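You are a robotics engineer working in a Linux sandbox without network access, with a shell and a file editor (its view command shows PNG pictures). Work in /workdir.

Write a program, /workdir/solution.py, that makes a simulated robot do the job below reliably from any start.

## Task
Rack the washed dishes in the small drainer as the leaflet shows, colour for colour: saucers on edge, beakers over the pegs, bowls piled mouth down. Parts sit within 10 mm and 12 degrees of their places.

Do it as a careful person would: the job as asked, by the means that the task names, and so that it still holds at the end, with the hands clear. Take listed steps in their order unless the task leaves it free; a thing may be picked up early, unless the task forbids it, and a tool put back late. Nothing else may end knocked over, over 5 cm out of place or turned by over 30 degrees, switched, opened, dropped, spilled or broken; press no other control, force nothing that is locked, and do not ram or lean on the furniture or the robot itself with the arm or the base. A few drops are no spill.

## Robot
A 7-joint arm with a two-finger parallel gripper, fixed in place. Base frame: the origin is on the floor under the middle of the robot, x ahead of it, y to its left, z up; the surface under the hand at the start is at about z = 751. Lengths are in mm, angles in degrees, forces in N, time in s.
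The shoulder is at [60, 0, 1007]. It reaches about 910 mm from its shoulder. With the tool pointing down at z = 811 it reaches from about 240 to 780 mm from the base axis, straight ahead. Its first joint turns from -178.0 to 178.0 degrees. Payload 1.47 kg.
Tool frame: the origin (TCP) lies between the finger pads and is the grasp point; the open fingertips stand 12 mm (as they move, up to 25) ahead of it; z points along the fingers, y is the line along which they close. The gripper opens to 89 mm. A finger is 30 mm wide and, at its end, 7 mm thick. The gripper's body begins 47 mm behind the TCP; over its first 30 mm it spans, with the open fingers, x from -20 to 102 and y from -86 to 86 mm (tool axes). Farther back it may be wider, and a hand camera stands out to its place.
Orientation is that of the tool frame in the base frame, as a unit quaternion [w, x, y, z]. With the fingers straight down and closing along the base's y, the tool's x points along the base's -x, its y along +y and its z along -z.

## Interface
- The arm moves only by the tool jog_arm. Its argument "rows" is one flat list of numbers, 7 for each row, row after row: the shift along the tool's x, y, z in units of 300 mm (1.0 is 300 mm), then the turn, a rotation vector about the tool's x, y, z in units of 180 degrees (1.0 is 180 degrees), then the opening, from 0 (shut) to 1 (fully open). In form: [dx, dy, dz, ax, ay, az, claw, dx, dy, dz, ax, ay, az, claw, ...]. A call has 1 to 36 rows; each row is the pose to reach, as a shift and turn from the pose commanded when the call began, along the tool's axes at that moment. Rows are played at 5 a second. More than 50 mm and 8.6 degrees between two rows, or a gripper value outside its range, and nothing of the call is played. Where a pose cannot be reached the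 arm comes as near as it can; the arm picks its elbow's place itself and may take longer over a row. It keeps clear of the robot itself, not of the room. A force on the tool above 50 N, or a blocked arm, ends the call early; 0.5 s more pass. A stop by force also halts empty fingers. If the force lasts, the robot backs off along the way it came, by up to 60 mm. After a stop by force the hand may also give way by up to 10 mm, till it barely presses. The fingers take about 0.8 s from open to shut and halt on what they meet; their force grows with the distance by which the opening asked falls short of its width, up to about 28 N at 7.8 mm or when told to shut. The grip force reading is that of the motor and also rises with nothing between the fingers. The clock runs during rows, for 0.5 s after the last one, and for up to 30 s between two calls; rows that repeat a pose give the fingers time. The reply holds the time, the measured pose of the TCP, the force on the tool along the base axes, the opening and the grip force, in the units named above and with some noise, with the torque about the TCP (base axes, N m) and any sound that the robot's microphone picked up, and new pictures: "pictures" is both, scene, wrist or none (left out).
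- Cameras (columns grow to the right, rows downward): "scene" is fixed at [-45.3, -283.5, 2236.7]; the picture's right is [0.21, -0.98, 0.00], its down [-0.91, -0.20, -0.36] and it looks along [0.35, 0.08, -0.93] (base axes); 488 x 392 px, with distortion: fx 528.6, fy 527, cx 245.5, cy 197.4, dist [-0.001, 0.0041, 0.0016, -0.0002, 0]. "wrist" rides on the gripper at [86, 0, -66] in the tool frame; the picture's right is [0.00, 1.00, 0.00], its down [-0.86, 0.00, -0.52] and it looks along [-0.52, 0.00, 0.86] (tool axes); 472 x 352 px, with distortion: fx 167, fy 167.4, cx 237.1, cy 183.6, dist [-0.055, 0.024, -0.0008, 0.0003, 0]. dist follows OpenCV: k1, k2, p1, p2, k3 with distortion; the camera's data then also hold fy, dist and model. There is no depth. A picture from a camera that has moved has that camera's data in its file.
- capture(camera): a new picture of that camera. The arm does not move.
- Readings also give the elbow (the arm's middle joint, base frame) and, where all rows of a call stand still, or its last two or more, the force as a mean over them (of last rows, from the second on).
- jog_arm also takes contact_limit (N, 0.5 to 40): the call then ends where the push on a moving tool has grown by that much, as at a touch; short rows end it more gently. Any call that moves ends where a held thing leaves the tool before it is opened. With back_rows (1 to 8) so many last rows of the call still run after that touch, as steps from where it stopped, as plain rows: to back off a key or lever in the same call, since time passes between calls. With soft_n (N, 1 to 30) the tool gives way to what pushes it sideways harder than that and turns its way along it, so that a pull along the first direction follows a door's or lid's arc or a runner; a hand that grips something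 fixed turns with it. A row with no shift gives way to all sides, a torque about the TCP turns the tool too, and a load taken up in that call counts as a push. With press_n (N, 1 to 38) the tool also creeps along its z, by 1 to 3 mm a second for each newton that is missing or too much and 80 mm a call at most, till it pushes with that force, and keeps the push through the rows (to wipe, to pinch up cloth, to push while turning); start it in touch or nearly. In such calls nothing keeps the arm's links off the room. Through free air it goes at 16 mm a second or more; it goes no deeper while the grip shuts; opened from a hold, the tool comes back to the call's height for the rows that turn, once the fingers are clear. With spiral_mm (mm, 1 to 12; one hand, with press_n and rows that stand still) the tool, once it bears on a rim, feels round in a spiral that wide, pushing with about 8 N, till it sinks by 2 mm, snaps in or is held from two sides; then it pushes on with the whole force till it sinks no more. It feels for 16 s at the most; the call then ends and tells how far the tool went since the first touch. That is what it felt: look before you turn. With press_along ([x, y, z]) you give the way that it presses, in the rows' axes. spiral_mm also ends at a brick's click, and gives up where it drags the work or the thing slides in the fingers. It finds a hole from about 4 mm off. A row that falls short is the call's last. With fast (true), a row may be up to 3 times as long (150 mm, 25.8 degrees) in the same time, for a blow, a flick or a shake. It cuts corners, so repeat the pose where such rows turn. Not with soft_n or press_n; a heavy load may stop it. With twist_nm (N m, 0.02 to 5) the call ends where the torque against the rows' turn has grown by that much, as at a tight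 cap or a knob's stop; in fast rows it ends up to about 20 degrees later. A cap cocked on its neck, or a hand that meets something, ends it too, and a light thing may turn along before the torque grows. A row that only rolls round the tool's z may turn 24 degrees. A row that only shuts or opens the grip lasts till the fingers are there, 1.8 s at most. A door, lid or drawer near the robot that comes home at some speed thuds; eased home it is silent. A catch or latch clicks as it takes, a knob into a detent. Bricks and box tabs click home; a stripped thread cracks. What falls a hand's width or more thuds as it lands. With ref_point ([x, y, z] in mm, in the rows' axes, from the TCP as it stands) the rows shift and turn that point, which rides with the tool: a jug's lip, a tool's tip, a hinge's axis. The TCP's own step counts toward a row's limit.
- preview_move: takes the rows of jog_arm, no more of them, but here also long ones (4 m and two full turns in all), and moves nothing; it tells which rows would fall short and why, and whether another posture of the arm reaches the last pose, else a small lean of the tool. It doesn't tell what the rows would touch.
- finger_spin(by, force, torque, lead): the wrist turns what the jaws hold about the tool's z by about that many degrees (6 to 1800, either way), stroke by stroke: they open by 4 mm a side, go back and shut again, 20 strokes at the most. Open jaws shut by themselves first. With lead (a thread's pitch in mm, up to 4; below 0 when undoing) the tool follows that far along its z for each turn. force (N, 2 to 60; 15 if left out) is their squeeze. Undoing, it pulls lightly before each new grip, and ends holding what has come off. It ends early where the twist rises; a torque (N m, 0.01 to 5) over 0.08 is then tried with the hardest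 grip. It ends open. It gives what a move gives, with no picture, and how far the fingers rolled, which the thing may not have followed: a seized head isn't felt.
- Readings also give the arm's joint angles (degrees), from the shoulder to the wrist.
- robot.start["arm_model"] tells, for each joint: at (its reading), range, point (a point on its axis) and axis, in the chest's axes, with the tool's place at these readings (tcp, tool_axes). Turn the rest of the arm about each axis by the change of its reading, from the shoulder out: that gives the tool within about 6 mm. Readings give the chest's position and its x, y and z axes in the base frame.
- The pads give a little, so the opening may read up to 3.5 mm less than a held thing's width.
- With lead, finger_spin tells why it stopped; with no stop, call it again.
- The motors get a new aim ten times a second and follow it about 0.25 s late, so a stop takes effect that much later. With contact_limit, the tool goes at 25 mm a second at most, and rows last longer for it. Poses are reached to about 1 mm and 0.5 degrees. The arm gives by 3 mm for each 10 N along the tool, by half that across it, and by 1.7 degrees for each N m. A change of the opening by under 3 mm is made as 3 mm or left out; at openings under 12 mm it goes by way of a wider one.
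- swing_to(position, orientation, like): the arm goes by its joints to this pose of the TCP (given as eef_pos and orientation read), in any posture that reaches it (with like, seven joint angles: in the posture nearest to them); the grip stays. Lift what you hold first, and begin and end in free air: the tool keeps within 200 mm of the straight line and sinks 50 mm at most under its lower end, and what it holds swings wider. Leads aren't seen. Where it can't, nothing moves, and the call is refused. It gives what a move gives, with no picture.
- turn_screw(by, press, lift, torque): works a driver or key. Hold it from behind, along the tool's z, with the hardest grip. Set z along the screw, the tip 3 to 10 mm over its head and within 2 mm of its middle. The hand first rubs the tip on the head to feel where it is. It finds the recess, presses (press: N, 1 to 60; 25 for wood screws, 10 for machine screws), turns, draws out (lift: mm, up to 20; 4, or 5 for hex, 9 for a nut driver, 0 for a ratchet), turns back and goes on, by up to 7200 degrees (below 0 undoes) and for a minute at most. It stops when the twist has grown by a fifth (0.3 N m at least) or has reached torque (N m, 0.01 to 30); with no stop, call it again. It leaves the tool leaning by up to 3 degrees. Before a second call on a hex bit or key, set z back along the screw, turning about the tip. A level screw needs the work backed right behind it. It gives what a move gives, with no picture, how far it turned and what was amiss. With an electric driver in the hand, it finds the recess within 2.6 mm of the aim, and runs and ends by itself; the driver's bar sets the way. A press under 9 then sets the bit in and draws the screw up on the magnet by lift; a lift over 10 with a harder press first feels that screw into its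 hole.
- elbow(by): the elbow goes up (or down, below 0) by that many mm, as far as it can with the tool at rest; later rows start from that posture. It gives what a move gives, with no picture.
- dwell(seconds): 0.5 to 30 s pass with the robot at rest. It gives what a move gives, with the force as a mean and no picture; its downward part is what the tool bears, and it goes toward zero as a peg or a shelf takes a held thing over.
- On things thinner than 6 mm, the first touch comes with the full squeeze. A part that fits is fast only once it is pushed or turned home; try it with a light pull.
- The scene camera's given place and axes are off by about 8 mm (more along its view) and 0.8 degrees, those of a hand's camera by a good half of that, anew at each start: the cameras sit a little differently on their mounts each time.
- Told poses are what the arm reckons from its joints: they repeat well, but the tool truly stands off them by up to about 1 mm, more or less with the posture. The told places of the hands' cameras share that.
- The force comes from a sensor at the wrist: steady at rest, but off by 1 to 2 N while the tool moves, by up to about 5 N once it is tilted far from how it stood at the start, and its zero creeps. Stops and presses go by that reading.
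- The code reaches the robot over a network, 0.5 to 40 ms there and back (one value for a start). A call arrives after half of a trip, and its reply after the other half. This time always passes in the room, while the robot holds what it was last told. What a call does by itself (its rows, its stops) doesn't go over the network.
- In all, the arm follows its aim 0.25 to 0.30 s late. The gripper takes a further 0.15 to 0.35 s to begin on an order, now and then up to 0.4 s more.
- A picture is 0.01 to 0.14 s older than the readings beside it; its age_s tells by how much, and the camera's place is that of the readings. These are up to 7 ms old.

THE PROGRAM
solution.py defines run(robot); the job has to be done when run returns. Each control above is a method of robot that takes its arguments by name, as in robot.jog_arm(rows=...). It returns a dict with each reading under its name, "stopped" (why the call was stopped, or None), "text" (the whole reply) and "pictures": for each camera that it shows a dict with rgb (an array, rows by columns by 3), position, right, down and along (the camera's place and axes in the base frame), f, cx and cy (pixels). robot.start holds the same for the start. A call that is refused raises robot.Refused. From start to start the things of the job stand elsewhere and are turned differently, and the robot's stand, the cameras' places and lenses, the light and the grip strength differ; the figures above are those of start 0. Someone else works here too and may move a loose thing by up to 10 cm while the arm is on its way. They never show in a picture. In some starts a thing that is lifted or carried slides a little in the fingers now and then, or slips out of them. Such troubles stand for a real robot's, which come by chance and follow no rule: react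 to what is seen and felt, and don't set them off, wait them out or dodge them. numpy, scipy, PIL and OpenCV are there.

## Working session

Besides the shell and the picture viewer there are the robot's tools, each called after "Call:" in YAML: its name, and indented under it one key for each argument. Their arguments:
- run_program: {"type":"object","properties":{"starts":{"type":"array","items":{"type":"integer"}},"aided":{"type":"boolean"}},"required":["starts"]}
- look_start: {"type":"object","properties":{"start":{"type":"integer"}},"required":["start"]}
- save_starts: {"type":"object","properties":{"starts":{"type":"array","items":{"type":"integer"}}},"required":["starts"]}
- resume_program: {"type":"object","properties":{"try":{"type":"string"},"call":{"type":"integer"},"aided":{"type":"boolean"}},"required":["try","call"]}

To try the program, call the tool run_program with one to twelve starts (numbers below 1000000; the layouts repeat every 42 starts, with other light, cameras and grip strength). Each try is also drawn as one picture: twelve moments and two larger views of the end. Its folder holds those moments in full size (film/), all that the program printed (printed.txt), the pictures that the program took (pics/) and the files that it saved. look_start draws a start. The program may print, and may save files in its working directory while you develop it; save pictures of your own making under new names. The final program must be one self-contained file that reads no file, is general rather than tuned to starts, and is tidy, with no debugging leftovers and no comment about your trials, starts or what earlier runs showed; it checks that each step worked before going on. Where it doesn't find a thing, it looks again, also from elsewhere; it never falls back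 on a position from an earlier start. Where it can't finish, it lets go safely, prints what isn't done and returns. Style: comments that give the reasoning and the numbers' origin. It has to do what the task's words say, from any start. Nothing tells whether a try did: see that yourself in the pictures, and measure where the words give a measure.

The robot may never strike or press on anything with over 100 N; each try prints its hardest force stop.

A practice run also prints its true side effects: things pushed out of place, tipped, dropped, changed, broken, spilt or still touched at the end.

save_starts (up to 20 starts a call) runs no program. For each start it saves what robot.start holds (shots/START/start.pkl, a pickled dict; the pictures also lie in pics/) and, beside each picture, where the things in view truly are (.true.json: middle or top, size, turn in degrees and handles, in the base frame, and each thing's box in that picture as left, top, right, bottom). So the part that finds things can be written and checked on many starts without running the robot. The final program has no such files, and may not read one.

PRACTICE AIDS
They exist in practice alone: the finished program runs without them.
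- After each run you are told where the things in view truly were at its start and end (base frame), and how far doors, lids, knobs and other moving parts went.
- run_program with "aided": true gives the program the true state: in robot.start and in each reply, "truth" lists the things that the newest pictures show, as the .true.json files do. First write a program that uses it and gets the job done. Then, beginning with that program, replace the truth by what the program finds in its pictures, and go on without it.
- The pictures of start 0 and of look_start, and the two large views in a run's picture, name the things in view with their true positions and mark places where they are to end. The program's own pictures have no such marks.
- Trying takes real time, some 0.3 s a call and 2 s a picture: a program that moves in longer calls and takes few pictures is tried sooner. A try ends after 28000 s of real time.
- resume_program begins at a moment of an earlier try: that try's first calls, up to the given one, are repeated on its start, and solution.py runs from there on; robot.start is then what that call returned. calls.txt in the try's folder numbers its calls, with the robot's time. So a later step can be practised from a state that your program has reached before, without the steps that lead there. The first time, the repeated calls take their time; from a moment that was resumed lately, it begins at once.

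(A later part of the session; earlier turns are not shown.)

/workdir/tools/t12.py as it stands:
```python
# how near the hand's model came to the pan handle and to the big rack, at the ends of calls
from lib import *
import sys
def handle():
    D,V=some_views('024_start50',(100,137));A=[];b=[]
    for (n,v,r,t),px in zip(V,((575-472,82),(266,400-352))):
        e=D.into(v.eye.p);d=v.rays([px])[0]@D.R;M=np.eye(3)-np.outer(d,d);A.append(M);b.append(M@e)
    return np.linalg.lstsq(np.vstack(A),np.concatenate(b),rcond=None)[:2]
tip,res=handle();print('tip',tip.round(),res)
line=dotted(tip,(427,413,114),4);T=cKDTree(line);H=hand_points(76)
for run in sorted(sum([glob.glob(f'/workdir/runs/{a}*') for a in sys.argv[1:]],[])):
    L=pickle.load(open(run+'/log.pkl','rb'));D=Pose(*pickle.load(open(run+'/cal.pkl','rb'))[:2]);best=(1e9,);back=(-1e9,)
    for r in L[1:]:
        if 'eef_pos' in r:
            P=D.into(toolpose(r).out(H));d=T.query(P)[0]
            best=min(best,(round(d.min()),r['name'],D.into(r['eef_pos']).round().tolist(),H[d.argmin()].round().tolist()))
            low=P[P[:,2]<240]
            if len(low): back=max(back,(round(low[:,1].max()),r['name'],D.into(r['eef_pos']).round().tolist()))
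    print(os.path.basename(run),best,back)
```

Call:
run_program:
  starts: [84,97,61,57]
  aided: true

```text
start 84: the program ran to its end; ended at 490 s after 335 calls; force stops 0; side effects: none; picture: runs/025_start84/film.png
truly, at the start (base frame, mm): small steel drainer middle [364.0, -154.0, 797.0], turned -101.0 degrees; orange saucer middle [402.0, 247.0, 769.0], turned -101.0 degrees; green saucer middle [375.0, 109.0, 769.0], turned -61.0 degrees; orange saucer middle [520.0, 81.0, 769.0], turned -21.0 degrees; green saucer middle [547.0, 218.0, 769.0], turned 19.0 degrees; blue beaker middle [456.0, -431.0, 796.0], turned -102.0 degrees; blue beaker middle [437.0, -517.0, 796.0], turned -77.0 degrees; blue beaker middle [419.0, -603.0, 796.0], turned -52.0 degrees; blue beaker middle [321.0, -582.0, 796.0], turned -27.0 degrees; white dip bowl middle [343.0, -435.0, 780.0], turned -102.0 degrees; red dip bowl middle [242.0, -400.0, 780.0], turned -102.0 degrees; yellow dip bowl middle [219.0, -533.0, 780.0], turned -102.0 degrees; grey tray middle [461.0, 164.0, 759.0], turned -101.0 degrees
truly, at the end (base frame, mm): small steel drainer middle [364.0, -154.0, 797.0], turned -101.0 degrees; orange saucer middle [318.0, -83.0, 821.0], turned 170.0 degrees; green saucer middle [326.0, -46.0, 821.0], turned -11.0 degrees; orange saucer middle [334.0, -9.0, 821.0], turned -29.0 degrees; green saucer middle [311.0, -121.0, 821.0], turned -11.0 degrees; blue beaker middle [443.0, -38.0, 816.0], turned -14.0 degrees; blue beaker middle [427.0, -122.0, 816.0], turned -32.0 degrees; blue beaker middle [395.0, -291.0, 816.0], turned -23.0 degrees; blue beaker middle [410.0, -206.0, 816.0], turned -12.0 degrees; white dip bowl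 middle [292.0, -233.0, 800.0], turned -88.0 degrees; red dip bowl middle [294.0, -233.0, 813.0], turned -88.0 degrees; yellow dip bowl middle [293.0, -234.0, 826.0], turned -68.0 degrees; grey tray middle [461.0, 164.0, 759.0], turned -101.0 degrees; cream tray middle [330.0, -494.0, 759.0], turned -102.0 degrees
Setback: stopped in row 5: the held thing left the tool; the commanded pose is now the measured one
Setback: TEST KNOCK 1
All dishes are racked.

start 97: the program ran to its end; ended at 1171 s after 855 calls; force stops 0; side effects: none; picture: runs/025_start97/film.png
truly, at the start (base frame, mm): small steel drainer middle [415.0, -56.0, 803.0], turned -89.0 degrees; orange saucer middle [369.0, 344.0, 775.0], turned -89.0 degrees; green saucer middle [371.0, 204.0, 775.0], turned -49.0 degrees; orange saucer middle [519.0, 206.0, 775.0], turned -9.0 degrees; green saucer middle [517.0, 346.0, 775.0], turned 31.0 degrees; blue beaker middle [569.0, -300.0, 802.0], turned -89.0 degrees; blue beaker middle [570.0, -388.0, 802.0], turned -64.0 degrees; blue beaker middle [572.0, -476.0, 802.0], turned -39.0 degrees; blue beaker middle [472.0, -478.0, 802.0], turned -14.0 degrees; white dip bowl middle [459.0, -330.0, 786.0], turned -89.0 degrees; red dip bowl middle [353.0, -320.0, 786.0], turned -89.0 degrees; yellow dip bowl middle [361.0, -454.0, 786.0], turned -89.0 degrees; grey tray middle [444.0, 275.0, 765.0], turned -89.0 degrees
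truly, at the end (base frame, mm): small steel drainer middle [415.0, -56.0, 803.0], turned -89.0 degrees; orange saucer middle [356.0, 3.0, 827.0], turned -178.0 degrees; green saucer middle [356.0, -35.0, 827.0], turned -116.0 degrees; orange saucer middle [355.0, 71.0, 821.0], turned 50.0 degrees; green saucer middle [516.0, 347.0, 775.0], turned 31.0 degrees; blue beaker middle [467.0, 74.0, 822.0], turned 1.0 degrees; blue beaker middle [469.0, -11.0, 822.0], turned -15.0 degrees; blue beaker middle [472.0, -183.0, 822.0], turned 4.0 degrees; blue beaker middle [471.0, -97.0, 822.0], turned 1.0 degrees; white dip bowl middle [361.0, -148.0, 806.0], turned -75.0 degrees; red dip bowl middle [361.0, -148.0, 819.0], turned -75.0 degrees; yellow dip bowl middle [362.0, -148.0, 832.0], turned -59.0 degrees; grey tray middle [444.0, 275.0, 765.0], turned -89.0 degrees; cream tray middle [460.0, -390.0, 765.0], turned -89.0 degrees
Setback: the blue beaker isn't where it was
Setback: TEST KNOCK 1
Setback: the hand can't get at the orange saucer as it lies
Setback: the orange saucer doesn't go down into its place
Setback: the orange saucer doesn't go down into its place
Setback: the hand can't get at the orange saucer as it lies
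Setback: the hand can't get at the orange saucer as it lies
Setback: the green saucer doesn't go down into its place
Setback: the green saucer doesn't go down into its place
Setback: the green saucer doesn't go down into its place
Setback: the green saucer doesn't go down into its place
Setback: the green saucer doesn't go down into its place
Setback: the green saucer doesn't go down into its place
Setback: the hand can't get at the orange saucer as it lies
Setback: the hand can't get at the orange saucer as it lies
Setback: the hand can't get at the orange saucer as it lies
Setback: the hand can't get at the orange saucer as it lies
Setback: the hand can't get at the green saucer as it lies
Setback: the hand can't get at the green saucer as it lies
Setback: the hand can't get at the orange saucer as it lies
Setback: the hand can't get at the orange saucer as it lies
Setback: the hand can't get at the green saucer as it lies
Setback: the hand can't get at the green saucer as it lies
Not racked: orange saucer, green saucer.

start 61: the program ran to its end; ended at 998 s after 647 calls; force stops 0; side effects: none; picture: runs/025_start61/film.png
truly, at the start (base frame, mm): small steel drainer middle [376.0, -152.0, 801.0], turned -105.0 degrees; orange saucer middle [441.0, 245.0, 773.0], turned -105.0 degrees; green saucer middle [405.0, 110.0, 773.0], turned -65.0 degrees; orange saucer middle [548.0, 72.0, 773.0], turned -25.0 degrees; green saucer middle [584.0, 207.0, 773.0], turned 15.0 degrees; blue beaker middle [458.0, -429.0, 799.0], turned -105.0 degrees; blue beaker middle [435.0, -514.0, 799.0], turned -80.0 degrees; blue beaker middle [413.0, -599.0, 799.0], turned -55.0 degrees; blue beaker middle [316.0, -573.0, 799.0], turned -30.0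 degrees; white dip bowl middle [344.0, -428.0, 783.0], turned -105.0 degrees; red dip bowl middle [245.0, -389.0, 783.0], turned -105.0 degrees; yellow dip bowl middle [216.0, -520.0, 783.0], turned -105.0 degrees; grey tray middle [495.0, 158.0, 762.0], turned -105.0 degrees
truly, at the end (base frame, mm): small steel drainer middle [376.0, -152.0, 801.0], turned -105.0 degrees; orange saucer middle [336.0, -79.0, 824.0], turned 166.0 degrees; green saucer middle [345.0, -42.0, 824.0], turned -14.0 degrees; orange saucer middle [355.0, -6.0, 823.0], turned -21.0 degrees; green saucer middle [326.0, -116.0, 824.0], turned -16.0 degrees; blue beaker middle [463.0, -41.0, 819.0], turned 0.0 degrees; blue beaker middle [441.0, -124.0, 819.0], turned -20.0 degrees; blue beaker middle [397.0, -290.0, 819.0], turned 5.0 degrees; blue beaker middle [420.0, -207.0, 819.0], turned -15.0 degrees; white dip bowl middle [300.0, -226.0, 803.0], turned -91.0 degrees; red dip bowl middle [299.0, -226.0, 816.0], turned -96.0 degrees; yellow dip bowl middle [299.0, -226.0, 829.0], turned -75.0 degrees; grey tray middle [495.0, 158.0, 762.0], turned -105.0 degrees; cream tray middle [329.0, -486.0, 762.0], turned -105.0 degrees
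Setback: the blue beaker isn't where it was
Setback: TEST KNOCK 1
Setback: the hand can't get at the orange saucer as it lies
Setback: the hand can't get at the orange saucer as it lies
Setback: the hand can't get at the orange saucer as it lies
Setback: the hand can't get at the orange saucer as it lies
Setback: the hand can't get at the orange saucer as it lies
Setback: the hand can't get at the orange saucer as it lies
Setback: the hand can't get at the orange saucer as it lies
Setback: no loose orange saucer is in sight
Setback: no loose orange saucer is in sight
Setback: no loose orange saucer is in sight
Setback: the arm fell short of its aim
Setback: no loose orange saucer is in sight
Setback: no loose green saucer is in sight
Setback: no loose green saucer is in sight
All dishes are racked.

start 57: the program ran to its end; ended at 1116 s after 818 calls; force stops 0; side effects: none; picture: runs/025_start57/film.png
truly, at the start (base frame, mm): small steel drainer middle [261.0, 461.0, 794.0], turned -32.0 degrees; orange saucer middle [-100.0, 637.0, 766.0], turned -32.0 degrees; green saucer middle [19.0, 564.0, 766.0], turned 8.0 degrees; orange saucer middle [97.0, 690.0, 766.0], turned 48.0 degrees; green saucer middle [-23.0, 763.0, 766.0], turned 88.0 degrees; blue beaker middle [564.0, 447.0, 793.0], turned -33.0 degrees; blue beaker middle [637.0, 399.0, 793.0], turned -8.0 degrees; blue beaker middle [711.0, 350.0, 793.0], turned 17.0 degrees; blue beaker middle [656.0, 267.0, 793.0], turned 42.0 degrees; white dip bowl middle [527.0, 339.0, 777.0], turned -33.0 degrees; red dip bowl middle [459.0, 257.0, 777.0], turned -33.0 degrees; yellow dip bowl middle [575.0, 189.0, 777.0], turned -33.0 degrees; grey tray middle [-2.0, 663.0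, 756.0], turned -32.0 degrees
truly, at the end (base frame, mm): small steel drainer middle [261.0, 461.0, 794.0], turned -32.0 degrees; orange saucer middle [179.0, 443.0, 818.0], turned -123.0 degrees; green saucer middle [213.0, 423.0, 817.0], turned -119.0 degrees; orange saucer middle [122.0, 478.0, 811.0], turned 107.0 degrees; green saucer middle [-22.0, 772.0, 766.0], turned 86.0 degrees; blue beaker middle [180.0, 576.0, 813.0], turned 72.0 degrees; blue beaker middle [253.0, 531.0, 813.0], turned 115.0 degrees; blue beaker middle [400.0, 441.0, 813.0], turned 35.0 degrees; blue beaker middle [326.0, 485.0, 813.0], turned 103.0 degrees; white dip bowl middle [310.0, 367.0, 797.0], turned -2.0 degrees; red dip bowl middle [311.0, 367.0, 810.0], turned 2.0 degrees; yellow dip bowl middle [311.0, 367.0, 823.0], turned 11.0 degrees; grey tray middle [-2.0, 663.0, 756.0], turned -32.0 degrees; cream tray middle [577.0, 307.0, 756.0], turned -33.0 degrees
Setback: TEST KNOCK 1
Setback: the hand can't get at the orange saucer as it lies
Setback: the orange saucer doesn't go down into its place
Setback: the orange saucer doesn't go down into its place
Setback: the hand can't get at the orange saucer as it lies
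Setback: the hand can't get at the orange saucer as it lies
Setback: the green saucer doesn't go down into its place
Setback: the green saucer doesn't go down into its place
Setback: the green saucer doesn't go down into its place
Setback: the arm fell short of its aim
Setback: the green saucer doesn't go down into its place
Setback: the green saucer doesn't go down into its place
Setback: the hand can't get at the orange saucer as it lies
Setback: the hand can't get at the orange saucer as it lies
Setback: the hand can't get at the orange saucer as it lies
Setback: the hand can't get at the orange saucer as it lies
Setback: the hand can't get at the green saucer as it lies
Setback: the hand can't get at the green saucer as it lies
Setback: the hand can't get at the orange saucer as it lies
Setback: the hand can't get at the orange saucer as it lies
Setback: the hand can't get at the green saucer as it lies
Setback: the hand can't get at the green saucer as it lies
Not racked: orange saucer, green saucer.
```

```bash
cd /workdir && for s in 84 97 61 57; do echo == $s; n=$(grep -n 'TEST KNOCK' runs/025_start$s/trace.txt | head -1 | cut -d: -f1); sed -n "$((n-3)),$((n))p" runs/025_start$s/trace.txt | cut -c1-120;  sed -n "$((n+1)),\$p" runs/025_start$s/trace.txt | grep -E '^ ' | grep -v -e 'in hand' -e hover | uniq | cut -c1-120 | head -$([ $s = 61 ] && echo 45 || echo 8); done; grep -B3 'fell short of' runs/025_start{61,57}/trace.txt runs/024_start50/trace.txt | cut -c1-330
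```

```text
== 84
233 jog_a 14 t 331.6 [333.1, -6.2, 893.1] F [-0.1, 0.0, 0.0] gap 0.0 22.8 J [-8, -35, 6, 161, 4, 54, 5] 
234 jog_a 8 t 333.7 [327.0, -37.4, 892.7] F [0.4, 0.1, 0.1] gap 0.0 22.2 J [-11, -36, 3, 161, 2, 54, 0] 
235 jog_a 5 t 335.2 [327.5, -37.7, 943.1] F [-0.2, 0.0, 0.0] gap 0.0 23.1 J [-11, -40, 2, 155, 2, 65, 0] 
   # Setback: TEST KNOCK 1
   . track orange saucer ([-133.1, -59.9, 44.0], [1.0, 0.01, -0.01]) 1.0 0.18
   . found orange saucer ([-118.3, -57.9, 45.2], [0.95, -0.0, -0.3]) 0.87
   . track green saucer ([-98.5, -57.4, 43.7], [1.0, -0.01, -0.0]) 0.76 0.69
   # All dishes are racked.
== 97
228 jog_a 14 t 320.6 [353.6, 82.6, 898.5] F [0.2, 0.2, -0.5] gap 0.0 22.7 J [-2, -29, 17, 154, 10, 53, 5] 
229 jog_a 8 t 322.7 [354.2, 50.5, 899.2] F [0.3, 0.4, -0.5] gap 0.0 22.2 J [-4, -30, 13, 155, 8, 54, 1] 
230 jog_a 5 t 324.2 [354.5, 50.4, 949.4] F [0.2, 0.2, -0.3] gap 0.0 22.9 J [-4, -34, 12, 150, 7, 63, 1] 
   # Setback: TEST KNOCK 1
   . track orange saucer ([-133.7, -57.0, 43.1], [1.0, -0.0, -0.03]) 1.0 0.31
   . found orange saucer ([-127.3, -57.3, 38.3], [0.68, 0.0, -0.74]) 0.94
   # Setback: the hand can't get at the orange saucer as it lies
   # Setback: the orange saucer doesn't go down into its place
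   . found orange saucer ([-399.8, -40.3, -8.1], [0.0, 0.01, 1.0]) 1.0
   # Setback: the orange saucer doesn't go down into its place
   . found orange saucer ([-399.9, -41.2, -8.3], [0.01, 0.01, 1.0]) 1.0
   # Setback: the hand can't get at the orange saucer as it lies
== 61
229 jog_a 14 t 330.0 [355.8, -2.5, 896.9] F [-0.5, -0.1, 0.8] gap 0.0 22.5 J [-7, -30, 6, 156, 4, 53, 10] 
230 jog_a 8 t 332.1 [347.4, -34.1, 896.4] F [-0.4, 0.2, 0.5] gap 0.0 22.4 J [-9, -31, 3, 157, 1, 53, 6] 
231 jog_a 5 t 333.7 [347.1, -34.4, 946.3] F [-0.6, 0.0, 0.5] gap 0.0 22.6 J [-9, -35, 2, 152, 1, 63, 6] 
   # Setback: TEST KNOCK 1
   . track orange saucer ([-134.8, -56.7, 43.4], [1.0, -0.0, 0.01]) 1.0 0.08
   . found orange saucer ([-116.3, -58.2, 45.1], [0.94, 0.0, -0.35]) 0.91
   # Setback: the hand can't get at the orange saucer as it lies
   . track orange saucer ([-116.3, -57.5, 44.6], [0.94, 0.01, -0.35]) 0.47 0.0
   . track orange saucer ([-117.8, -57.5, 44.3], [0.93, 0.01, -0.36]) 0.85 0.11
   # Setback: the hand can't get at the orange saucer as it lies
   . track green saucer ([-98.0, -57.5, 43.5], [1.0, 0.0, 0.01]) 1.0 0.67
   # Setback: the hand can't get at the orange saucer as it lies
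   . found orange saucer ([-115.9, -57.1, 43.2], [-1.0, -0.04, -0.0]) 0.75
   . track orange saucer ([-116.6, -58.0, 43.2], [-1.0, -0.02, -0.03]) 0.47 0.65
   . track orange saucer ([-120.4, -58.1, 40.3], [-1.0, 0.02, -0.0]) 0.77 0.51
   # Setback: no loose orange saucer is in sight
   . found orange saucer ([-105.9, -58.8, 45.7], [0.64, 0.11, 0.76]) 0.66
   . track orange saucer ([-107.7, -57.4, 45.1], [0.62, 0.12, 0.77]) 0.68 0.32
   . found orange saucer ([-135.9, -68.9, 46.5], [0.96, 0.27, -0.04]) 0.61
   . track orange saucer ([-134.1, -68.3, 47.1], [0.97, 0.25, -0.03]) 0.89 0.43
   # Setback: no loose orange saucer is in sight
   . track green saucer ([-98.1, -57.5, 44.2], [1.0, -0.0, -0.0]) 0.79 0.41
   # Setback: the arm fell short of its aim
   # Setback: no loose orange saucer is in sight
   . found green saucer ([-97.2, -64.5, 44.5], [0.98, 0.19, 0.03]) 0.62
   . found orange saucer ([-134.4, -57.8, 42.7], [1.0, 0.03, 0.07]) 0.89
   . track green saucer ([-97.1, -64.8, 43.7], [0.98, 0.17, 0.03]) 0.68 0.51
   . track green saucer ([-97.2, -64.6, 43.7], [0.99, 0.16, 0.02]) 0.7 0.48
   # Setback: no loose green saucer is in sight
   . found green saucer ([-97.4, -64.6, 44.3], [0.98, 0.18, 0.02]) 0.61
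   . track green saucer ([-97.3, -63.7, 43.5], [0.99, 0.15, 0.02]) 0.69 0.51
   # Setback: no loose green saucer is in sight
   . found green saucer ([-98.2, -57.6, 44.3], [1.0, 0.02, 0.03]) 0.76
   # All dishes are racked.
== 57
207 jog_a 14 t 295.8 [111.5, 483.9, 890.1] F [0.0, 0.5, 0.5] gap 0.0 21.8 J [72, 8, 11, 120, -2, 51, 26] 
208 jog_a 8 t 297.9 [139.0, 467.7, 890.1] F [-0.1, 0.2, 0.1] gap 0.0 22.2 J [70, 6, 10, 123, -1, 50, 22] 
209 jog_a 5 t 299.5 [138.9, 467.6, 940.2] F [0.0, 0.2, 0.5] gap 0.0 21.1 J [69, 2, 10, 118, 0, 58, 22] 
   # Setback: TEST KNOCK 1
   . track orange saucer ([-135.5, -57.4, 43.3], [1.0, 0.01, 0.04]) 1.0 0.24
   . found orange saucer ([-127.2, -57.6, 37.6], [0.68, -0.01, -0.73]) 0.91
   # Setback: the hand can't get at the orange saucer as it lies
   # Setback: the orange saucer doesn't go down into its place
   . found orange saucer ([-399.2, -38.8, -6.5], [0.01, -0.0, 1.0]) 1.0
   # Setback: the orange saucer doesn't go down into its place
   . found orange saucer ([-399.2, -40.0, -6.5], [0.01, -0.0, 1.0]) 1.0
   # Setback: the hand can't get at the orange saucer as it lies
runs/025_start61/trace.txt-562 jog_a 14 t 863.4 [275.2, -216.7, 1015.1] F [-0.7, -0.4, 0.8] gap 14.0 0.1 J [-51, -42, -5, 148, 17, 66, -26] 
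runs/025_start61/trace.txt-563 capture wrist
runs/025_start61/trace.txt-564 jog_a 11 t 864.4 [275.4, -215.5, 1014.9] F [-0.7, -0.5, 0.7] gap 14.0 0.0 J [-51, -42, -5, 148, 17, 66, -26]  out of reach, approached as far as the arm can: row 2 (row 2: the arm would meet the robot's body; short by 11.0 mm and 3.0 degrees)
runs/025_start61/trace.txt:   # Setback: the arm fell short of its aim
--
runs/025_start57/trace.txt-498 jog_a 4 t 711.5 [-77.0, 740.2, 786.5] F [1.8, -1.1, 1.4] gap 4.8 24.9 J [94, 86, 69, 38, -114, 90, 14] stopped in row 4: TOUCH
runs/025_start57/trace.txt-499 jog_a 3 t 713.0 [-77.0, 740.2, 786.5] F [1.8, -1.0, 0.8] gap 14.0 0.0 J [94, 86, 69, 38, -114, 90, 14] 
runs/025_start57/trace.txt-500 jog_a 4 t 714.3 [-97.9, 727.9, 811.7] F [1.6, -0.8, 0.6] gap 14.0 0.0 J [94, 82, 69, 42, -112, 93, 15] 
runs/025_start57/trace.txt:   # Setback: the arm fell short of its aim
--
runs/024_start50/trace.txt-549 capture wrist
runs/024_start50/trace.txt-550 swing 0 t 859.6 [-18.5, 599.1, 940.2] F [0.0, -0.5, 0.1] gap 0.0 22.9 J [96, 10, 3, 121, 79, 11, -71] 
runs/024_start50/trace.txt-551 jog_a 10 t 863.6 [-82.9, 585.6, 940.4] F [0.5, -0.2, 0.0] gap 0.0 22.7 J [143, 13, -42, 131, -18, -5, 19]  out of reach, approached as far as the arm can: row 6 (row 6: the arm would meet the robot's body; short by 14.0 mm and 5.0 degrees)
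runs/024_start50/trace.txt:   # Setback: the arm fell short of its aim
```

```bash
cd /workdir && cat src/p*.py tools/spy.py > solution.py && python -B -c "import solution"
```

```text
(no output)
```

Call:
run_program:
  starts: [85,86,87,89,90,93,96,102,103,105,109,139]
  aided: true

```text
start 85: the program ran to its end; ended at 489 s after 328 calls; force stops 0; side effects: none; picture: runs/026_start85/film.png
truly, at the start (base frame, mm): small steel drainer middle [296.0, 412.0, 786.0], turned -31.0 degrees; orange saucer middle [-68.0, 581.0, 758.0], turned -31.0 degrees; green saucer middle [53.0, 510.0, 758.0], turned 9.0 degrees; orange saucer middle [128.0, 638.0, 758.0], turned 49.0 degrees; green saucer middle [7.0, 709.0, 758.0], turned 89.0 degrees; blue beaker middle [599.0, 413.0, 785.0], turned -34.0 degrees; blue beaker middle [672.0, 364.0, 785.0], turned -9.0 degrees; blue beaker middle [745.0, 314.0, 785.0], turned 16.0 degrees; blue beaker middle [689.0, 231.0, 785.0], turned 41.0 degrees; white dip bowl middle [561.0, 306.0, 769.0], turned -34.0 degrees; red dip bowl middle [491.0, 225.0, 769.0], turned -34.0 degrees; yellow dip bowl middle [605.0, 155.0, 769.0], turned -34.0 degrees
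truly, at the end (base frame, mm): small steel drainer middle [296.0, 412.0, 786.0], turned -31.0 degrees; orange saucer middle [215.0, 392.0, 810.0], turned -122.0 degrees; green saucer middle [182.0, 411.0, 810.0], turned -119.0 degrees; orange saucer middle [150.0, 431.0, 810.0], turned 56.0 degrees; green saucer middle [248.0, 374.0, 810.0], turned 56.0 degrees; blue beaker middle [213.0, 525.0, 805.0], turned 69.0 degrees; blue beaker middle [287.0, 481.0, 805.0], turned 126.0 degrees; blue beaker middle [435.0, 395.0, 805.0], turned 36.0 degrees; blue beaker middle [361.0, 438.0, 805.0], turned 56.0 degrees; white dip bowl middle [347.0, 319.0, 789.0], turned -19.0 degrees; red dip bowl middle [347.0, 318.0, 802.0], turned -19.0 degrees; yellow dip bowl middle [348.0, 318.0, 815.0], turned -8.0 degrees; grey tray middle [30.0, 610.0, 748.0], turned -31.0 degrees; cream tray middle [610.0, 273.0, 748.0], turned -34.0 degrees
Setback: the blue beaker isn't where it was
Setback: stopped in row 6: the held thing left the tool; the commanded pose is now the measured one
All dishes are racked.

start 86: the program ran to its end; ended at 431 s after 282 calls; force stops 0; side effects: none; picture: runs/026_start86/film.png
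truly, at the start (base frame, mm): small steel drainer middle [411.0, -26.0, 797.0], turned -90.0 degrees; orange saucer middle [370.0, 374.0, 769.0], turned -90.0 degrees; green saucer middle [371.0, 234.0, 769.0], turned -50.0 degrees; orange saucer middle [519.0, 235.0, 769.0], turned -10.0 degrees; green saucer middle [518.0, 375.0, 769.0], turned 30.0 degrees; blue beaker middle [563.0, -272.0, 795.0], turned -90.0 degrees; blue beaker middle [564.0, -360.0, 795.0], turned -65.0 degrees; blue beaker middle [564.0, -448.0, 795.0], turned -40.0 degrees; blue beaker middle [464.0, -448.0, 795.0], turned -15.0 degrees; white dip bowl middle [453.0, -301.0, 779.0], turned -90.0 degrees; red dip bowl middle [347.0, -289.0, 779.0], turned -90.0 degrees; yellow dip bowl middle [354.0, -423.0, 779.0], turned -90.0 degrees; grey tray middle [444.0, 304.0, 759.0], turned -90.0 degrees
truly, at the end (base frame, mm): small steel drainer middle [411.0, -26.0, 797.0], turned -90.0 degrees; orange saucer middle [354.0, 34.0, 820.0], turned -179.0 degrees; green saucer middle [353.0, 72.0, 820.0], turned -179.0 degrees; orange saucer middle [352.0, 110.0, 820.0], turned -3.0 degrees; green saucer middle [353.0, -4.0, 820.0], turned 0.0 degrees; blue beaker middle [466.0, 103.0, 815.0], turned 18.0 degrees; blue beaker middle [467.0, 17.0, 815.0], turned 71.0 degrees; blue beaker middle [468.0, -154.0, 815.0], turned 100.0 degrees; blue beaker middle [468.0, -68.0, 815.0], turned -15.0 degrees; white dip bowl middle [358.0, -118.0, 799.0], turned -69.0 degrees; red dip bowl middle [357.0, -118.0, 812.0], turned -61.0 degrees; yellow dip bowl middle [357.0, -118.0, 825.0], turned -44.0 degrees; grey tray middle [444.0, 304.0, 759.0], turned -90.0 degrees; cream tray middle [454.0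, -361.0, 759.0], turned -90.0 degrees
All dishes are racked.

start 87: the program ran to its end; ended at 435 s after 283 calls; force stops 0; side effects: none; picture: runs/026_start87/film.png
truly, at the start (base frame, mm): small steel drainer middle [375.0, 109.0, 787.0], turned -87.0 degrees; orange saucer middle [314.0, 506.0, 759.0], turned -87.0 degrees; green saucer middle [321.0, 367.0, 759.0], turned -47.0 degrees; orange saucer middle [469.0, 375.0, 759.0], turned -7.0 degrees; green saucer middle [461.0, 515.0, 759.0], turned 33.0 degrees; blue beaker middle [538.0, -129.0, 786.0], turned -87.0 degrees; blue beaker middle [543.0, -217.0, 786.0], turned -62.0 degrees; blue beaker middle [548.0, -305.0, 786.0], turned -37.0 degrees; blue beaker middle [448.0, -310.0, 786.0], turned -12.0 degrees; white dip bowl middle [430.0, -163.0, 770.0], turned -87.0 degrees; red dip bowl middle [324.0, -157.0, 770.0], turned -87.0 degrees; yellow dip bowl middle [337.0, -291.0, 770.0], turned -87.0 degrees; cream tray middle [433.0, -223.0, 749.0], turned -87.0 degrees; blue scouring sponge middle [668.0, -365.0, 752.0]; small white bowl middle [823.0, -300.0, 919.0], turned 14.0 degrees
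truly, at the end (base frame, mm): small steel drainer middle [375.0, 109.0, 787.0], turned -87.0 degrees; orange saucer middle [313.0, 166.0, 811.0], turned -176.0 degrees; green saucer middle [311.0, 204.0, 811.0], turned -174.0 degrees; orange saucer middle [309.0, 242.0, 811.0], turned 0.0 degrees; green saucer middle [315.0, 128.0, 811.0], turned 3.0 degrees; blue beaker middle [423.0, 240.0, 806.0], turned 18.0 degrees; blue beaker middle [428.0, 155.0, 806.0], turned 58.0 degrees; blue beaker middle [437.0, -17.0, 806.0], turned 99.0 degrees; blue beaker middle [434.0, 68.0, 806.0], turned 78.0 degrees; white dip bowl middle [326.0, 14.0, 790.0], turned 80.0 degrees; red dip bowl middle [326.0, 15.0, 803.0], turned -56.0 degrees; yellow dip bowl middle [326.0, 14.0, 816.0], turned -42.0 degrees; grey tray middle [391.0, 441.0, 749.0], turned -87.0 degrees; cream tray middle [433.0, -223.0, 749.0], turned -87.0 degrees
All dishes are racked.

start 89: the program ran to its end; ended at 460 s after 311 calls; force stops 0; side effects: none; picture: runs/026_start89/film.png
truly, at the start (base frame, mm): small steel drainer middle [398.0, 311.0, 794.0], turned -42.0 degrees; orange saucer middle [76.0, 552.0, 766.0], turned -42.0 degrees; green saucer middle [180.0, 458.0, 766.0], turned -2.0 degrees; orange saucer middle [279.0, 567.0, 766.0], turned 38.0 degrees; green saucer middle [176.0, 661.0, 766.0], turned 78.0 degrees; blue beaker middle [697.0, 241.0, 793.0], turned -46.0 degrees; blue beaker middle [758.0, 177.0, 793.0], turned -21.0 degrees; blue beaker middle [819.0, 113.0, 793.0], turned 4.0 degrees; blue beaker middle [746.0, 45.0, 793.0], turned 29.0 degrees; white dip bowl middle [637.0, 145.0, 777.0], turned -46.0 degrees; red dip bowl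 middle [552.0, 81.0, 777.0], turned -46.0 degrees; yellow dip bowl middle [649.0, -12.0, 777.0], turned -46.0 degrees; cream tray middle [678.0, 101.0, 756.0], turned -46.0 degrees
truly, at the end (base frame, mm): small steel drainer middle [398.0, 311.0, 794.0], turned -42.0 degrees; orange saucer middle [315.0, 309.0, 818.0], turned -133.0 degrees; green saucer middle [286.0, 335.0, 818.0], turned -129.0 degrees; orange saucer middle [258.0, 360.0, 818.0], turned 46.0 degrees; green saucer middle [343.0, 284.0, 818.0], turned 47.0 degrees; blue beaker middle [340.0, 439.0, 813.0], turned 44.0 degrees; blue beaker middle [403.0, 381.0, 813.0], turned 99.0 degrees; blue beaker middle [530.0, 266.0, 813.0], turned 18.0 degrees; blue beaker middle [468.0, 323.0, 813.0], turned 29.0 degrees; white dip bowl middle [429.0, 209.0, 797.0], turned -27.0 degrees; red dip bowl middle [430.0, 208.0, 810.0], turned -31.0 degrees; yellow dip bowl middle [429.0, 209.0, 823.0], turned -17.0 degrees; grey tray middle [178.0, 560.0, 756.0], turned -42.0 degrees; cream tray middle [678.0, 101.0, 756.0], turned -46.0 degrees
Setback: the blue beaker isn't where it was
All dishes are racked.

start 90: the program ran to its end; ended at 425 s after 283 calls; force stops 0; side effects: none; picture: runs/026_start90/film.png
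truly, at the start (base frame, mm): small steel drainer middle [384.0, 356.0, 785.0], turned -53.0 degrees; orange saucer middle [111.0, 651.0, 757.0], turned -53.0 degrees; green saucer middle [195.0, 539.0, 757.0], turned -13.0 degrees; orange saucer middle [313.0, 629.0, 757.0], turned 27.0 degrees; green saucer middle [229.0, 740.0, 757.0], turned 67.0 degrees; blue beaker middle [653.0, 250.0, 784.0], turned -53.0 degrees; blue beaker middle [706.0, 180.0, 784.0], turned -28.0 degrees; blue beaker middle [759.0, 110.0, 784.0], turned -3.0 degrees; blue beaker middle [680.0, 49.0, 784.0], turned 22.0 degrees; white dip bowl middle [582.0, 161.0, 768.0], turned -53.0 degrees; red dip bowl middle [490.0, 107.0, 768.0], turned -53.0 degrees; yellow dip bowl middle [576.0, 3.0, 768.0], turned -53.0 degrees; cream tray middle [618.0, 113.0, 747.0], turned -53.0 degrees
truly, at the end (base frame, mm): small steel drainer middle [384.0, 356.0, 785.0], turned -53.0 degrees; orange saucer middle [301.0, 369.0, 809.0], turned -142.0 degrees; green saucer middle [278.0, 399.0, 809.0], turned -139.0 degrees; orange saucer middle [255.0, 429.0, 809.0], turned 35.0 degrees; green saucer middle [325.0, 339.0, 809.0], turned 35.0 degrees; blue beaker middle [349.0, 492.0, 804.0], turned 52.0 degrees; blue beaker middle [402.0, 424.0, 804.0], turned 92.0 degrees; blue beaker middle [506.0, 288.0, 804.0], turned 117.0 degrees; blue beaker middle [454.0, 354.0, 804.0], turned 97.0 degrees; white dip bowl middle [396.0, 251.0, 788.0], turned -38.0 degrees; red dip bowl middle [396.0, 251.0, 801.0], turned -37.0 degrees; yellow dip bowl middle [396.0, 250.0, 814.0], turned -8.0 degrees; grey tray middle [212.0, 640.0, 747.0], turned -53.0 degrees; cream tray middle [618.0, 113.0, 747.0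], turned -53.0 degrees
All dishes are racked.

start 93: the program ran to its end; ended at 442 s after 289 calls; force stops 0; side effects: none; picture: runs/026_start93/film.png
truly, at the start (base frame, mm): small steel drainer middle [176.0, 432.0, 800.0], turned -31.0 degrees; orange saucer middle [-187.0, 609.0, 772.0], turned -30.0 degrees; green saucer middle [-66.0, 538.0, 772.0], turned 10.0 degrees; orange saucer middle [9.0, 665.0, 772.0], turned 50.0 degrees; green saucer middle [-112.0, 736.0, 772.0], turned 90.0 degrees; blue beaker middle [458.0, 428.0, 798.0], turned -31.0 degrees; blue beaker middle [533.0, 383.0, 798.0], turned -6.0 degrees; blue beaker middle [609.0, 338.0, 798.0], turned 19.0 degrees; blue beaker middle [558.0, 252.0, 798.0], turned 44.0 degrees; white dip bowl middle [425.0, 319.0, 782.0], turned -31.0 degrees; red dip bowl middle [361.0, 235.0, 782.0], turned -31.0 degrees; yellow dip bowl middle [479.0, 171.0, 782.0], turned -31.0 degrees; cream tray middle [477.0, 289.0, 762.0], turned -31.0 degrees
truly, at the end (base frame, mm): small steel drainer middle [176.0, 432.0, 800.0], turned -31.0 degrees; orange saucer middle [95.0, 413.0, 823.0], turned 146.0 degrees; green saucer middle [62.0, 433.0, 823.0], turned -120.0 degrees; orange saucer middle [30.0, 452.0, 823.0], turned 54.0 degrees; green saucer middle [128.0, 394.0, 823.0], turned -48.0 degrees; blue beaker middle [93.0, 546.0, 818.0], turned 89.0 degrees; blue beaker middle [168.0, 502.0, 818.0], turned 128.0 degrees; blue beaker middle [315.0, 415.0, 818.0], turned 64.0 degrees; blue beaker middle [241.0, 457.0, 818.0], turned 119.0 degrees; white dip bowl middle [228.0, 339.0, 802.0], turned -16.0 degrees; red dip bowl middle [228.0, 339.0, 815.0],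 turned -16.0 degrees; yellow dip bowl middle [228.0, 339.0, 828.0], turned -1.0 degrees; cream tray middle [477.0, 289.0, 762.0], turned -31.0 degrees; grey tray middle [-89.0, 637.0, 762.0], turned -30.0 degrees
All dishes are racked.

start 96: the program ran to its end; ended at 420 s after 283 calls; force stops 0; side effects: none; picture: runs/026_start96/film.png
truly, at the start (base frame, mm): small steel drainer middle [449.0, 189.0, 797.0], turned -59.0 degrees; orange saucer middle [210.0, 511.0, 769.0], turned -59.0 degrees; green saucer middle [282.0, 391.0, 769.0], turned -19.0 degrees; orange saucer middle [409.0, 468.0, 769.0], turned 21.0 degrees; green saucer middle [336.0, 588.0, 769.0], turned 61.0 degrees; blue beaker middle [705.0, 54.0, 796.0], turned -59.0 degrees; blue beaker middle [751.0, -21.0, 796.0], turned -34.0 degrees; blue beaker middle [796.0, -96.0, 796.0], turned -9.0 degrees; blue beaker middle [710.0, -148.0, 796.0], turned 16.0 degrees; white dip bowl middle [625.0, -26.0, 780.0], turned -59.0 degrees; red dip bowl middle [528.0, -71.0, 780.0], turned -59.0 degrees; yellow dip bowl middle [603.0, -182.0, 780.0], turned -59.0 degrees; cream tray middle [656.0, -78.0, 759.0], turned -59.0 degrees
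truly, at the end (base frame, mm): small steel drainer middle [449.0, 189.0, 797.0], turned -59.0 degrees; orange saucer middle [368.0, 210.0, 820.0], turned -147.0 degrees; green saucer middle [349.0, 243.0, 821.0], turned -146.0 degrees; orange saucer middle [329.0, 275.0, 820.0], turned 27.0 degrees; green saucer middle [389.0, 178.0, 820.0], turned 30.0 degrees; blue beaker middle [430.0, 327.0, 816.0], turned 31.0 degrees; blue beaker middle [474.0, 253.0, 816.0], turned 87.0 degrees; blue beaker middle [564.0, 108.0, 816.0], turned 6.0 degrees; blue beaker middle [519.0, 181.0, 816.0], turned 31.0 degrees; white dip bowl middle [450.0, 82.0, 800.0], turned -42.0 degrees; red dip bowl middle [449.0, 82.0, 813.0], turned -30.0 degrees; yellow dip bowl middle [450.0, 82.0, 826.0], turned -44.0 degrees; grey tray middle [309.0, 489.0, 759.0], turned -59.0 degrees; cream tray middle [656.0, -78.0, 759.0], turned -59.0 degrees
All dishes are racked.

start 102: the program ran to its end; ended at 420 s after 287 calls; force stops 0; side effects: none; picture: runs/026_start102/film.png
truly, at the start (base frame, mm): small steel drainer middle [385.0, 284.0, 795.0], turned -42.0 degrees; orange saucer middle [63.0, 525.0, 767.0], turned -42.0 degrees; green saucer middle [167.0, 430.0, 767.0], turned -2.0 degrees; orange saucer middle [266.0, 539.0, 767.0], turned 38.0 degrees; green saucer middle [163.0, 634.0, 767.0], turned 78.0 degrees; blue beaker middle [671.0, 219.0, 793.0], turned -43.0 degrees; blue beaker middle [735.0, 158.0, 793.0], turned -18.0 degrees; blue beaker middle [799.0, 98.0, 793.0], turned 7.0 degrees; blue beaker middle [731.0, 25.0, 793.0], turned 32.0 degrees; white dip bowl middle [616.0, 119.0, 777.0], turned -43.0 degrees; red dip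 bowl middle [535.0, 50.0, 777.0], turned -43.0 degrees; yellow dip bowl middle [637.0, -37.0, 777.0], turned -43.0 degrees; grey tray middle [165.0, 532.0, 757.0], turned -42.0 degrees
truly, at the end (base frame, mm): small steel drainer middle [385.0, 284.0, 795.0], turned -42.0 degrees; orange saucer middle [302.0, 282.0, 818.0], turned -133.0 degrees; green saucer middle [273.0, 307.0, 818.0], turned -130.0 degrees; orange saucer middle [245.0, 332.0, 818.0], turned 46.0 degrees; green saucer middle [330.0, 256.0, 818.0], turned 47.0 degrees; blue beaker middle [327.0, 412.0, 813.0], turned 47.0 degrees; blue beaker middle [390.0, 354.0, 813.0], turned 27.0 degrees; blue beaker middle [517.0, 239.0, 813.0], turned 37.0 degrees; blue beaker middle [453.0, 296.0, 813.0], turned 47.0 degrees; white dip bowl middle [415.0, 182.0, 797.0], turned -27.0 degrees; red dip bowl middle [416.0, 182.0, 810.0], turned -13.0 degrees; yellow dip bowl middle [415.0, 181.0, 823.0], turned -13.0 degrees; grey tray middle [165.0, 532.0, 757.0], turned -42.0 degrees; cream tray middle [660.0, 78.0, 757.0], turned -43.0 degrees
All dishes are racked.

start 103: the program ran to its end; ended at 468 s after 310 calls; force stops 0; side effects: none; picture: runs/026_start103/film.png
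truly, at the start (base frame, mm): small steel drainer middle [376.0, -152.0, 792.0], turned -105.0 degrees; orange saucer middle [441.0, 245.0, 764.0], turned -105.0 degrees; green saucer middle [405.0, 109.0, 764.0], turned -65.0 degrees; orange saucer middle [548.0, 71.0, 764.0], turned -25.0 degrees; green saucer middle [584.0, 207.0, 764.0], turned 15.0 degrees; blue beaker middle [458.0, -429.0, 791.0], turned -105.0 degrees; blue beaker middle [435.0, -514.0, 791.0], turned -80.0 degrees; blue beaker middle [413.0, -599.0, 791.0], turned -55.0 degrees; blue beaker middle [316.0, -574.0, 791.0], turned -30.0 degrees; white dip bowl middle [344.0, -428.0, 775.0], turned -105.0 degrees; red dip bowl middle [245.0, -389.0, 775.0], turned -105.0 degrees; yellow dip bowl middle [216.0, -520.0, 775.0], turned -105.0 degrees; grey tray middle [495.0, 158.0, 754.0], turned -105.0 degrees
truly, at the end (base frame, mm): small steel drainer middle [376.0, -152.0, 792.0], turned -105.0 degrees; orange saucer middle [336.0, -79.0, 816.0], turned 166.0 degrees; green saucer middle [345.0, -42.0, 816.0], turned -15.0 degrees; orange saucer middle [355.0, -5.0, 816.0], turned -18.0 degrees; green saucer middle [326.0, -116.0, 816.0], turned -16.0 degrees; blue beaker middle [463.0, -42.0, 811.0], turned 75.0 degrees; blue beaker middle [441.0, -124.0, 811.0], turned -35.0 degrees; blue beaker middle [397.0, -291.0, 811.0], turned -10.0 degrees; blue beaker middle [419.0, -207.0, 811.0], turned -14.0 degrees; white dip bowl middle [300.0, -226.0, 795.0], turned -90.0 degrees; red dip bowl middle [300.0, -227.0, 808.0], turned -98.0 degrees; yellow dip bowl middle [300.0, -227.0, 821.0], turned -74.0 degrees; grey tray middle [495.0, 158.0, 754.0], turned -105.0 degrees; cream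 tray middle [329.0, -486.0, 754.0], turned -105.0 degrees
Setback: stopped in row 5: the held thing left the tool; the commanded pose is now the measured one
All dishes are racked.

start 105: the program ran to its end; ended at 420 s after 284 calls; force stops 0; side effects: none; picture: runs/026_start105/film.png
truly, at the start (base frame, mm): small steel drainer middle [454.0, 351.0, 801.0], turned -60.0 degrees; orange saucer middle [218.0, 676.0, 773.0], turned -60.0 degrees; green saucer middle [289.0, 555.0, 773.0], turned -20.0 degrees; orange saucer middle [416.0, 630.0, 773.0], turned 20.0 degrees; green saucer middle [345.0, 751.0, 773.0], turned 60.0 degrees; blue beaker middle [704.0, 199.0, 799.0], turned -59.0 degrees; blue beaker middle [750.0, 124.0, 799.0], turned -34.0 degrees; blue beaker middle [796.0, 49.0, 799.0], turned -9.0 degrees; blue beaker middle [710.0, -3.0, 799.0], turned 16.0 degrees; white dip bowl middle [625.0, 118.0, 783.0], turned -59.0 degrees; red dip bowl middle [528.0, 73.0, 783.0], turned -59.0 degrees; yellow dip bowl middle [603.0, -38.0, 783.0], turned -59.0 degrees; grey tray middle [317.0, 653.0, 762.0], turned -60.0 degrees
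truly, at the end (base frame, mm): small steel drainer middle [454.0, 351.0, 801.0], turned -60.0 degrees; orange saucer middle [374.0, 374.0, 824.0], turned -149.0 degrees; green saucer middle [354.0, 406.0, 824.0], turned -147.0 degrees; orange saucer middle [335.0, 439.0, 824.0], turned 27.0 degrees; green saucer middle [393.0, 340.0, 824.0], turned 28.0 degrees; blue beaker middle [437.0, 490.0, 819.0], turned 46.0 degrees; blue beaker middle [480.0, 416.0, 819.0], turned 87.0 degrees; blue beaker middle [567.0, 267.0, 819.0], turned 36.0 degrees; blue beaker middle [524.0, 342.0, 819.0], turned 91.0 degrees; white dip bowl middle [453.0, 244.0, 803.0], turned -44.0 degrees; red dip bowl middle [453.0, 245.0, 816.0], turned -43.0 degrees; yellow dip bowl middle [454.0, 244.0, 829.0], turned -28.0 degrees; grey tray middle [317.0, 653.0, 762.0], turned -60.0 degrees; cream tray middle [656.0, 67.0, 762.0], turned -59.0 degrees
All dishes are racked.

start 109: the program ran to its end; ended at 438 s after 303 calls; force stops 0; side effects: none; picture: runs/026_start109/film.png
truly, at the start (base frame, mm): small steel drainer middle [419.0, 222.0, 791.0], turned -55.0 degrees; orange saucer middle [157.0, 528.0, 763.0], turned -55.0 degrees; green saucer middle [238.0, 413.0, 763.0], turned -15.0 degrees; orange saucer middle [359.0, 498.0, 763.0], turned 25.0 degrees; green saucer middle [278.0, 613.0, 763.0], turned 65.0 degrees; blue beaker middle [698.0, 94.0, 790.0], turned -58.0 degrees; blue beaker middle [745.0, 20.0, 790.0], turned -33.0 degrees; blue beaker middle [792.0, -54.0, 790.0], turned -8.0 degrees; blue beaker middle [707.0, -108.0, 790.0], turned 17.0 degrees; white dip bowl middle [620.0, 12.0, 774.0], turned -58.0 degrees; red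 dip bowl middle [524.0, -35.0, 774.0], turned -58.0 degrees; yellow dip bowl middle [600.0, -145.0, 774.0], turned -58.0 degrees; cream tray middle [652.0, -39.0, 753.0], turned -58.0 degrees
truly, at the end (base frame, mm): small steel drainer middle [419.0, 222.0, 791.0], turned -55.0 degrees; orange saucer middle [337.0, 238.0, 815.0], turned -144.0 degrees; green saucer middle [314.0, 269.0, 815.0], turned -142.0 degrees; orange saucer middle [293.0, 301.0, 815.0], turned 32.0 degrees; green saucer middle [358.0, 207.0, 815.0], turned 34.0 degrees; blue beaker middle [390.0, 360.0, 810.0], turned 32.0 degrees; blue beaker middle [440.0, 290.0, 810.0], turned 13.0 degrees; blue beaker middle [538.0, 149.0, 810.0], turned 7.0 degrees; blue beaker middle [488.0, 220.0, 810.0], turned 33.0 degrees; white dip bowl middle [427.0, 116.0, 794.0], turned -42.0 degrees; red dip bowl middle [426.0, 118.0, 807.0], turned -41.0 degrees; yellow dip bowl middle [427.0, 116.0, 820.0], turned -28.0 degrees; grey tray middle [258.0, 513.0, 753.0], turned -55.0 degrees; cream tray middle [652.0, -39.0, 753.0], turned -58.0 degrees
Setback: the white bowl isn't where it was
All dishes are racked.

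start 139: the program ran to its end; ended at 451 s after 305 calls; force stops 0; side effects: none; picture: runs/026_start139/film.png
truly, at the start (base frame, mm): small steel drainer middle [415.0, -56.0, 786.0], turned -89.0 degrees; orange saucer middle [369.0, 343.0, 758.0], turned -89.0 degrees; green saucer middle [371.0, 203.0, 758.0], turned -49.0 degrees; orange saucer middle [519.0, 206.0, 758.0], turned -9.0 degrees; green saucer middle [517.0, 346.0, 758.0], turned 31.0 degrees; blue beaker middle [569.0, -300.0, 784.0], turned -89.0 degrees; blue beaker middle [570.0, -388.0, 784.0], turned -64.0 degrees; blue beaker middle [571.0, -476.0, 784.0], turned -39.0 degrees; blue beaker middle [471.0, -478.0, 784.0], turned -14.0 degrees; white dip bowl middle [459.0, -330.0, 768.0], turned -89.0 degrees; red dip bowl middle [353.0, -320.0, 768.0], turned -89.0 degrees; yellow dip bowl middle [361.0, -454.0, 768.0], turned -89.0 degrees; cream tray middle [460.0, -390.0, 747.0], turned -89.0 degrees
truly, at the end (base frame, mm): small steel drainer middle [415.0, -56.0, 786.0], turned -89.0 degrees; orange saucer middle [356.0, 3.0, 809.0], turned -178.0 degrees; green saucer middle [354.0, 41.0, 809.0], turned 0.0 degrees; orange saucer middle [354.0, 79.0, 809.0], turned -1.0 degrees; green saucer middle [357.0, -35.0, 809.0], turned 0.0 degrees; blue beaker middle [466.0, 74.0, 804.0], turned 1.0 degrees; blue beaker middle [469.0, -11.0, 804.0], turned -18.0 degrees; blue beaker middle [473.0, -182.0, 804.0], turned -9.0 degrees; blue beaker middle [470.0, -97.0, 804.0], turned 1.0 degrees; white dip bowl middle [362.0, -148.0, 788.0], turned -72.0 degrees; red dip bowl middle [363.0, -149.0, 801.0], turned -75.0 degrees; yellow dip bowl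 middle [363.0, -149.0, 814.0], turned -58.0 degrees; grey tray middle [444.0, 275.0, 747.0], turned -89.0 degrees; cream tray middle [460.0, -390.0, 747.0], turned -89.0 degrees
Setback: the white bowl isn't where it was
All dishes are racked.
```

```bash
cd /workdir/tools && python rep.py 026 && python t12.py 026 | cut -c1-140; grep -h '\. track' ../runs/026*/trace.txt ../runs/023*/trace.txt | awk '{print $NF}' | sort | uniq -c | tr '\n' ';'
```

```text
026_start90 1/0 0/0 2/0 1/0 1/0 1/0 0/0 3/2 4/2 4/2 4/2 | elbow 1087 swings 5 noway 0 t 425.2
026_start93 1/0 1/0 1/0 2/0 2/0 2/0 2/0 4/3 4/2 4/2 4/2 | elbow 1126 swings 8 noway 0 t 441.5
     245 . hover [-2.1  0.6  0. ] 0.86 0.9
026_start96 1/0 2/0 1/0 1/0 1/0 2/0 1/0 4/3 4/2 4/2 4/3 | elbow 1006 swings 5 noway 0 t 419.9
026_start105 1/0 1/0 0/0 1/0 1/0 1/0 1/0 3/2 3/2 4/2 3/2 | elbow 1074 swings 4 noway 0 t 420.0
026_start102 1/0 1/0 2/0 2/0 2/0 1/0 2/0 3/1 3/1 3/2 3/2 | elbow 1121 swings 9 noway 0 t 419.5
026_start109 1/0 1/0 1/0 1/0 1/0 2/0 1/0 3/1 3/2 2/2 3/2 | elbow 1116 swings 6 noway 0 t 437.6
     128 # Setback: the white bowl isn't where it was
     133 . found white bowl ([346.8, 76.8, 4.4], [0.0, -0.0, -1.0]) 0.84
026_start86 1/0 1/0 1/0 1/0 1/0 1/0 1/0 3/2 3/1 3/1 3/1 | elbow 1152 swings 4 noway 0 t 430.6
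026_start87 2/0 1/0 2/0 1/0 1/0 1/0 1/0 3/2 3/2 3/2 3/1 | elbow 1127 swings 4 noway 0 t 435.2
026_start103 1/0 1/0 1/0 1/0 1/0 1/0 1/0 4/2 3/2 3/1 3/2 | elbow 1123 swings 7 noway 0 t 467.9
     39 # Setback: stopped in row 5: the held thing left the tool; the commanded pose is now the measured one
     44 . found blue beaker ([245.7, 150.4, 18.8], [0.0, 0.0, -1.0]) 0.97
026_start139 2/0 2/0 2/0 2/0 2/0 1/0 1/0 4/1 4/3 4/2 4/3 | elbow 1149 swings 8 noway 0 t 450.5
     128 # Setback: the white bowl isn't where it was
     133 . found white bowl ([353.9, 79.5, 3.4], [-0.0, 0.01, -1.0]) 0.81
026_start89 1/0 1/0 1/0 1/0 1/0 2/0 1/0 3/1 4/2 3/2 4/2 | elbow 1112 swings 9 noway 0 t 460.4
     81 # Setback: the blue beaker isn't where it was
     86 . found blue beaker ([383.3, 47.9, 18.4], [-0.0, 0.0, -1.0]) 1.0
026_start85 1/0 1/0 0/0 1/0 1/0 1/0 1/0 3/2 3/2 3/1 4/2 | elbow 1111 swings 7 noway 0 t 489.1
     56 # Setback: the blue beaker isn't where it was
     61 . found blue beaker ([321.2, 135.2, 18.7], [-0.0, 0.0, -1.0]) 1.0
     126 . in hand [0.1 0.6 6.5] [-0.3 -0.8 -0.1] 0.69 0.9
     195 # Setback: stopped in row 6: the held thing left the tool; the commanded pose is now the measured one
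     201 . found yellow bowl ([405.4, -64.9, 4.2], [-0.0, -0.0, -1.0]) 0.92
tip [347. 253. 150.] [4.12516835]
026_start102 (32, '36', [255.0, 145.0, 46.0], [105.0, -55.0, -110.0]) (223, '37', [255.0, 145.0, 46.0])
026_start103 (31, '82', [334.0, 151.0, 96.0], [13.0, -73.0, -45.0]) (230, '132', [423.0, 150.0, 47.0])
026_start105 (47, '55', [335.0, 140.0, 93.0], [17.0, -74.0, -40.0]) (222, '107', [433.0, 142.0, 43.0])
026_start109 (28, '36', [265.0, 155.0, 46.0], [93.0, -55.0, -110.0]) (234, '34', [265.0, 156.0, 96.0])
026_start139 (28, '36', [249.0, 149.0, 46.0], [105.0, -55.0, -110.0]) (227, '57', [336.0, 148.0, 96.0])
026_start85 (39, '55', [338.0, 148.0, 93.0], [17.0, -74.0, -40.0]) (231, '35', [261.0, 155.0, 46.0])
026_start86 (32, '57', [335.0, 150.0, 97.0], [13.0, -73.0, -45.0]) (227, '60', [335.0, 151.0, 47.0])
026_start87 (29, '34', [248.0, 151.0, 45.0], [105.0, -55.0, -110.0]) (229, '59', [336.0, 151.0, 46.0])
026_start89 (32, '36', [269.0, 149.0, 46.0], [93.0, -55.0, -110.0]) (228, '34', [269.0, 150.0, 96.0])
026_start90 (31, '55', [335.0, 149.0, 96.0], [18.0, -73.0, -45.0]) (228, '32', [247.0, 150.0, 96.0])
026_start93 (41, '55', [331.0, 140.0, 96.0], [17.0, -74.0, -40.0]) (247, '264', [-269.0, 152.0, 208.0])
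026_start96 (29, '36', [247.0, 150.0, 46.0], [105.0, -55.0, -110.0]) (229, '60', [335.0, 150.0, 47.0])
      6 0.0;      4 0.01;      2 0.07;      2 0.14;      1 0.61;      2 0.65;      3 0.66;      2 0.67;      3 0.68;      2 0.69;      3 0.7;
```

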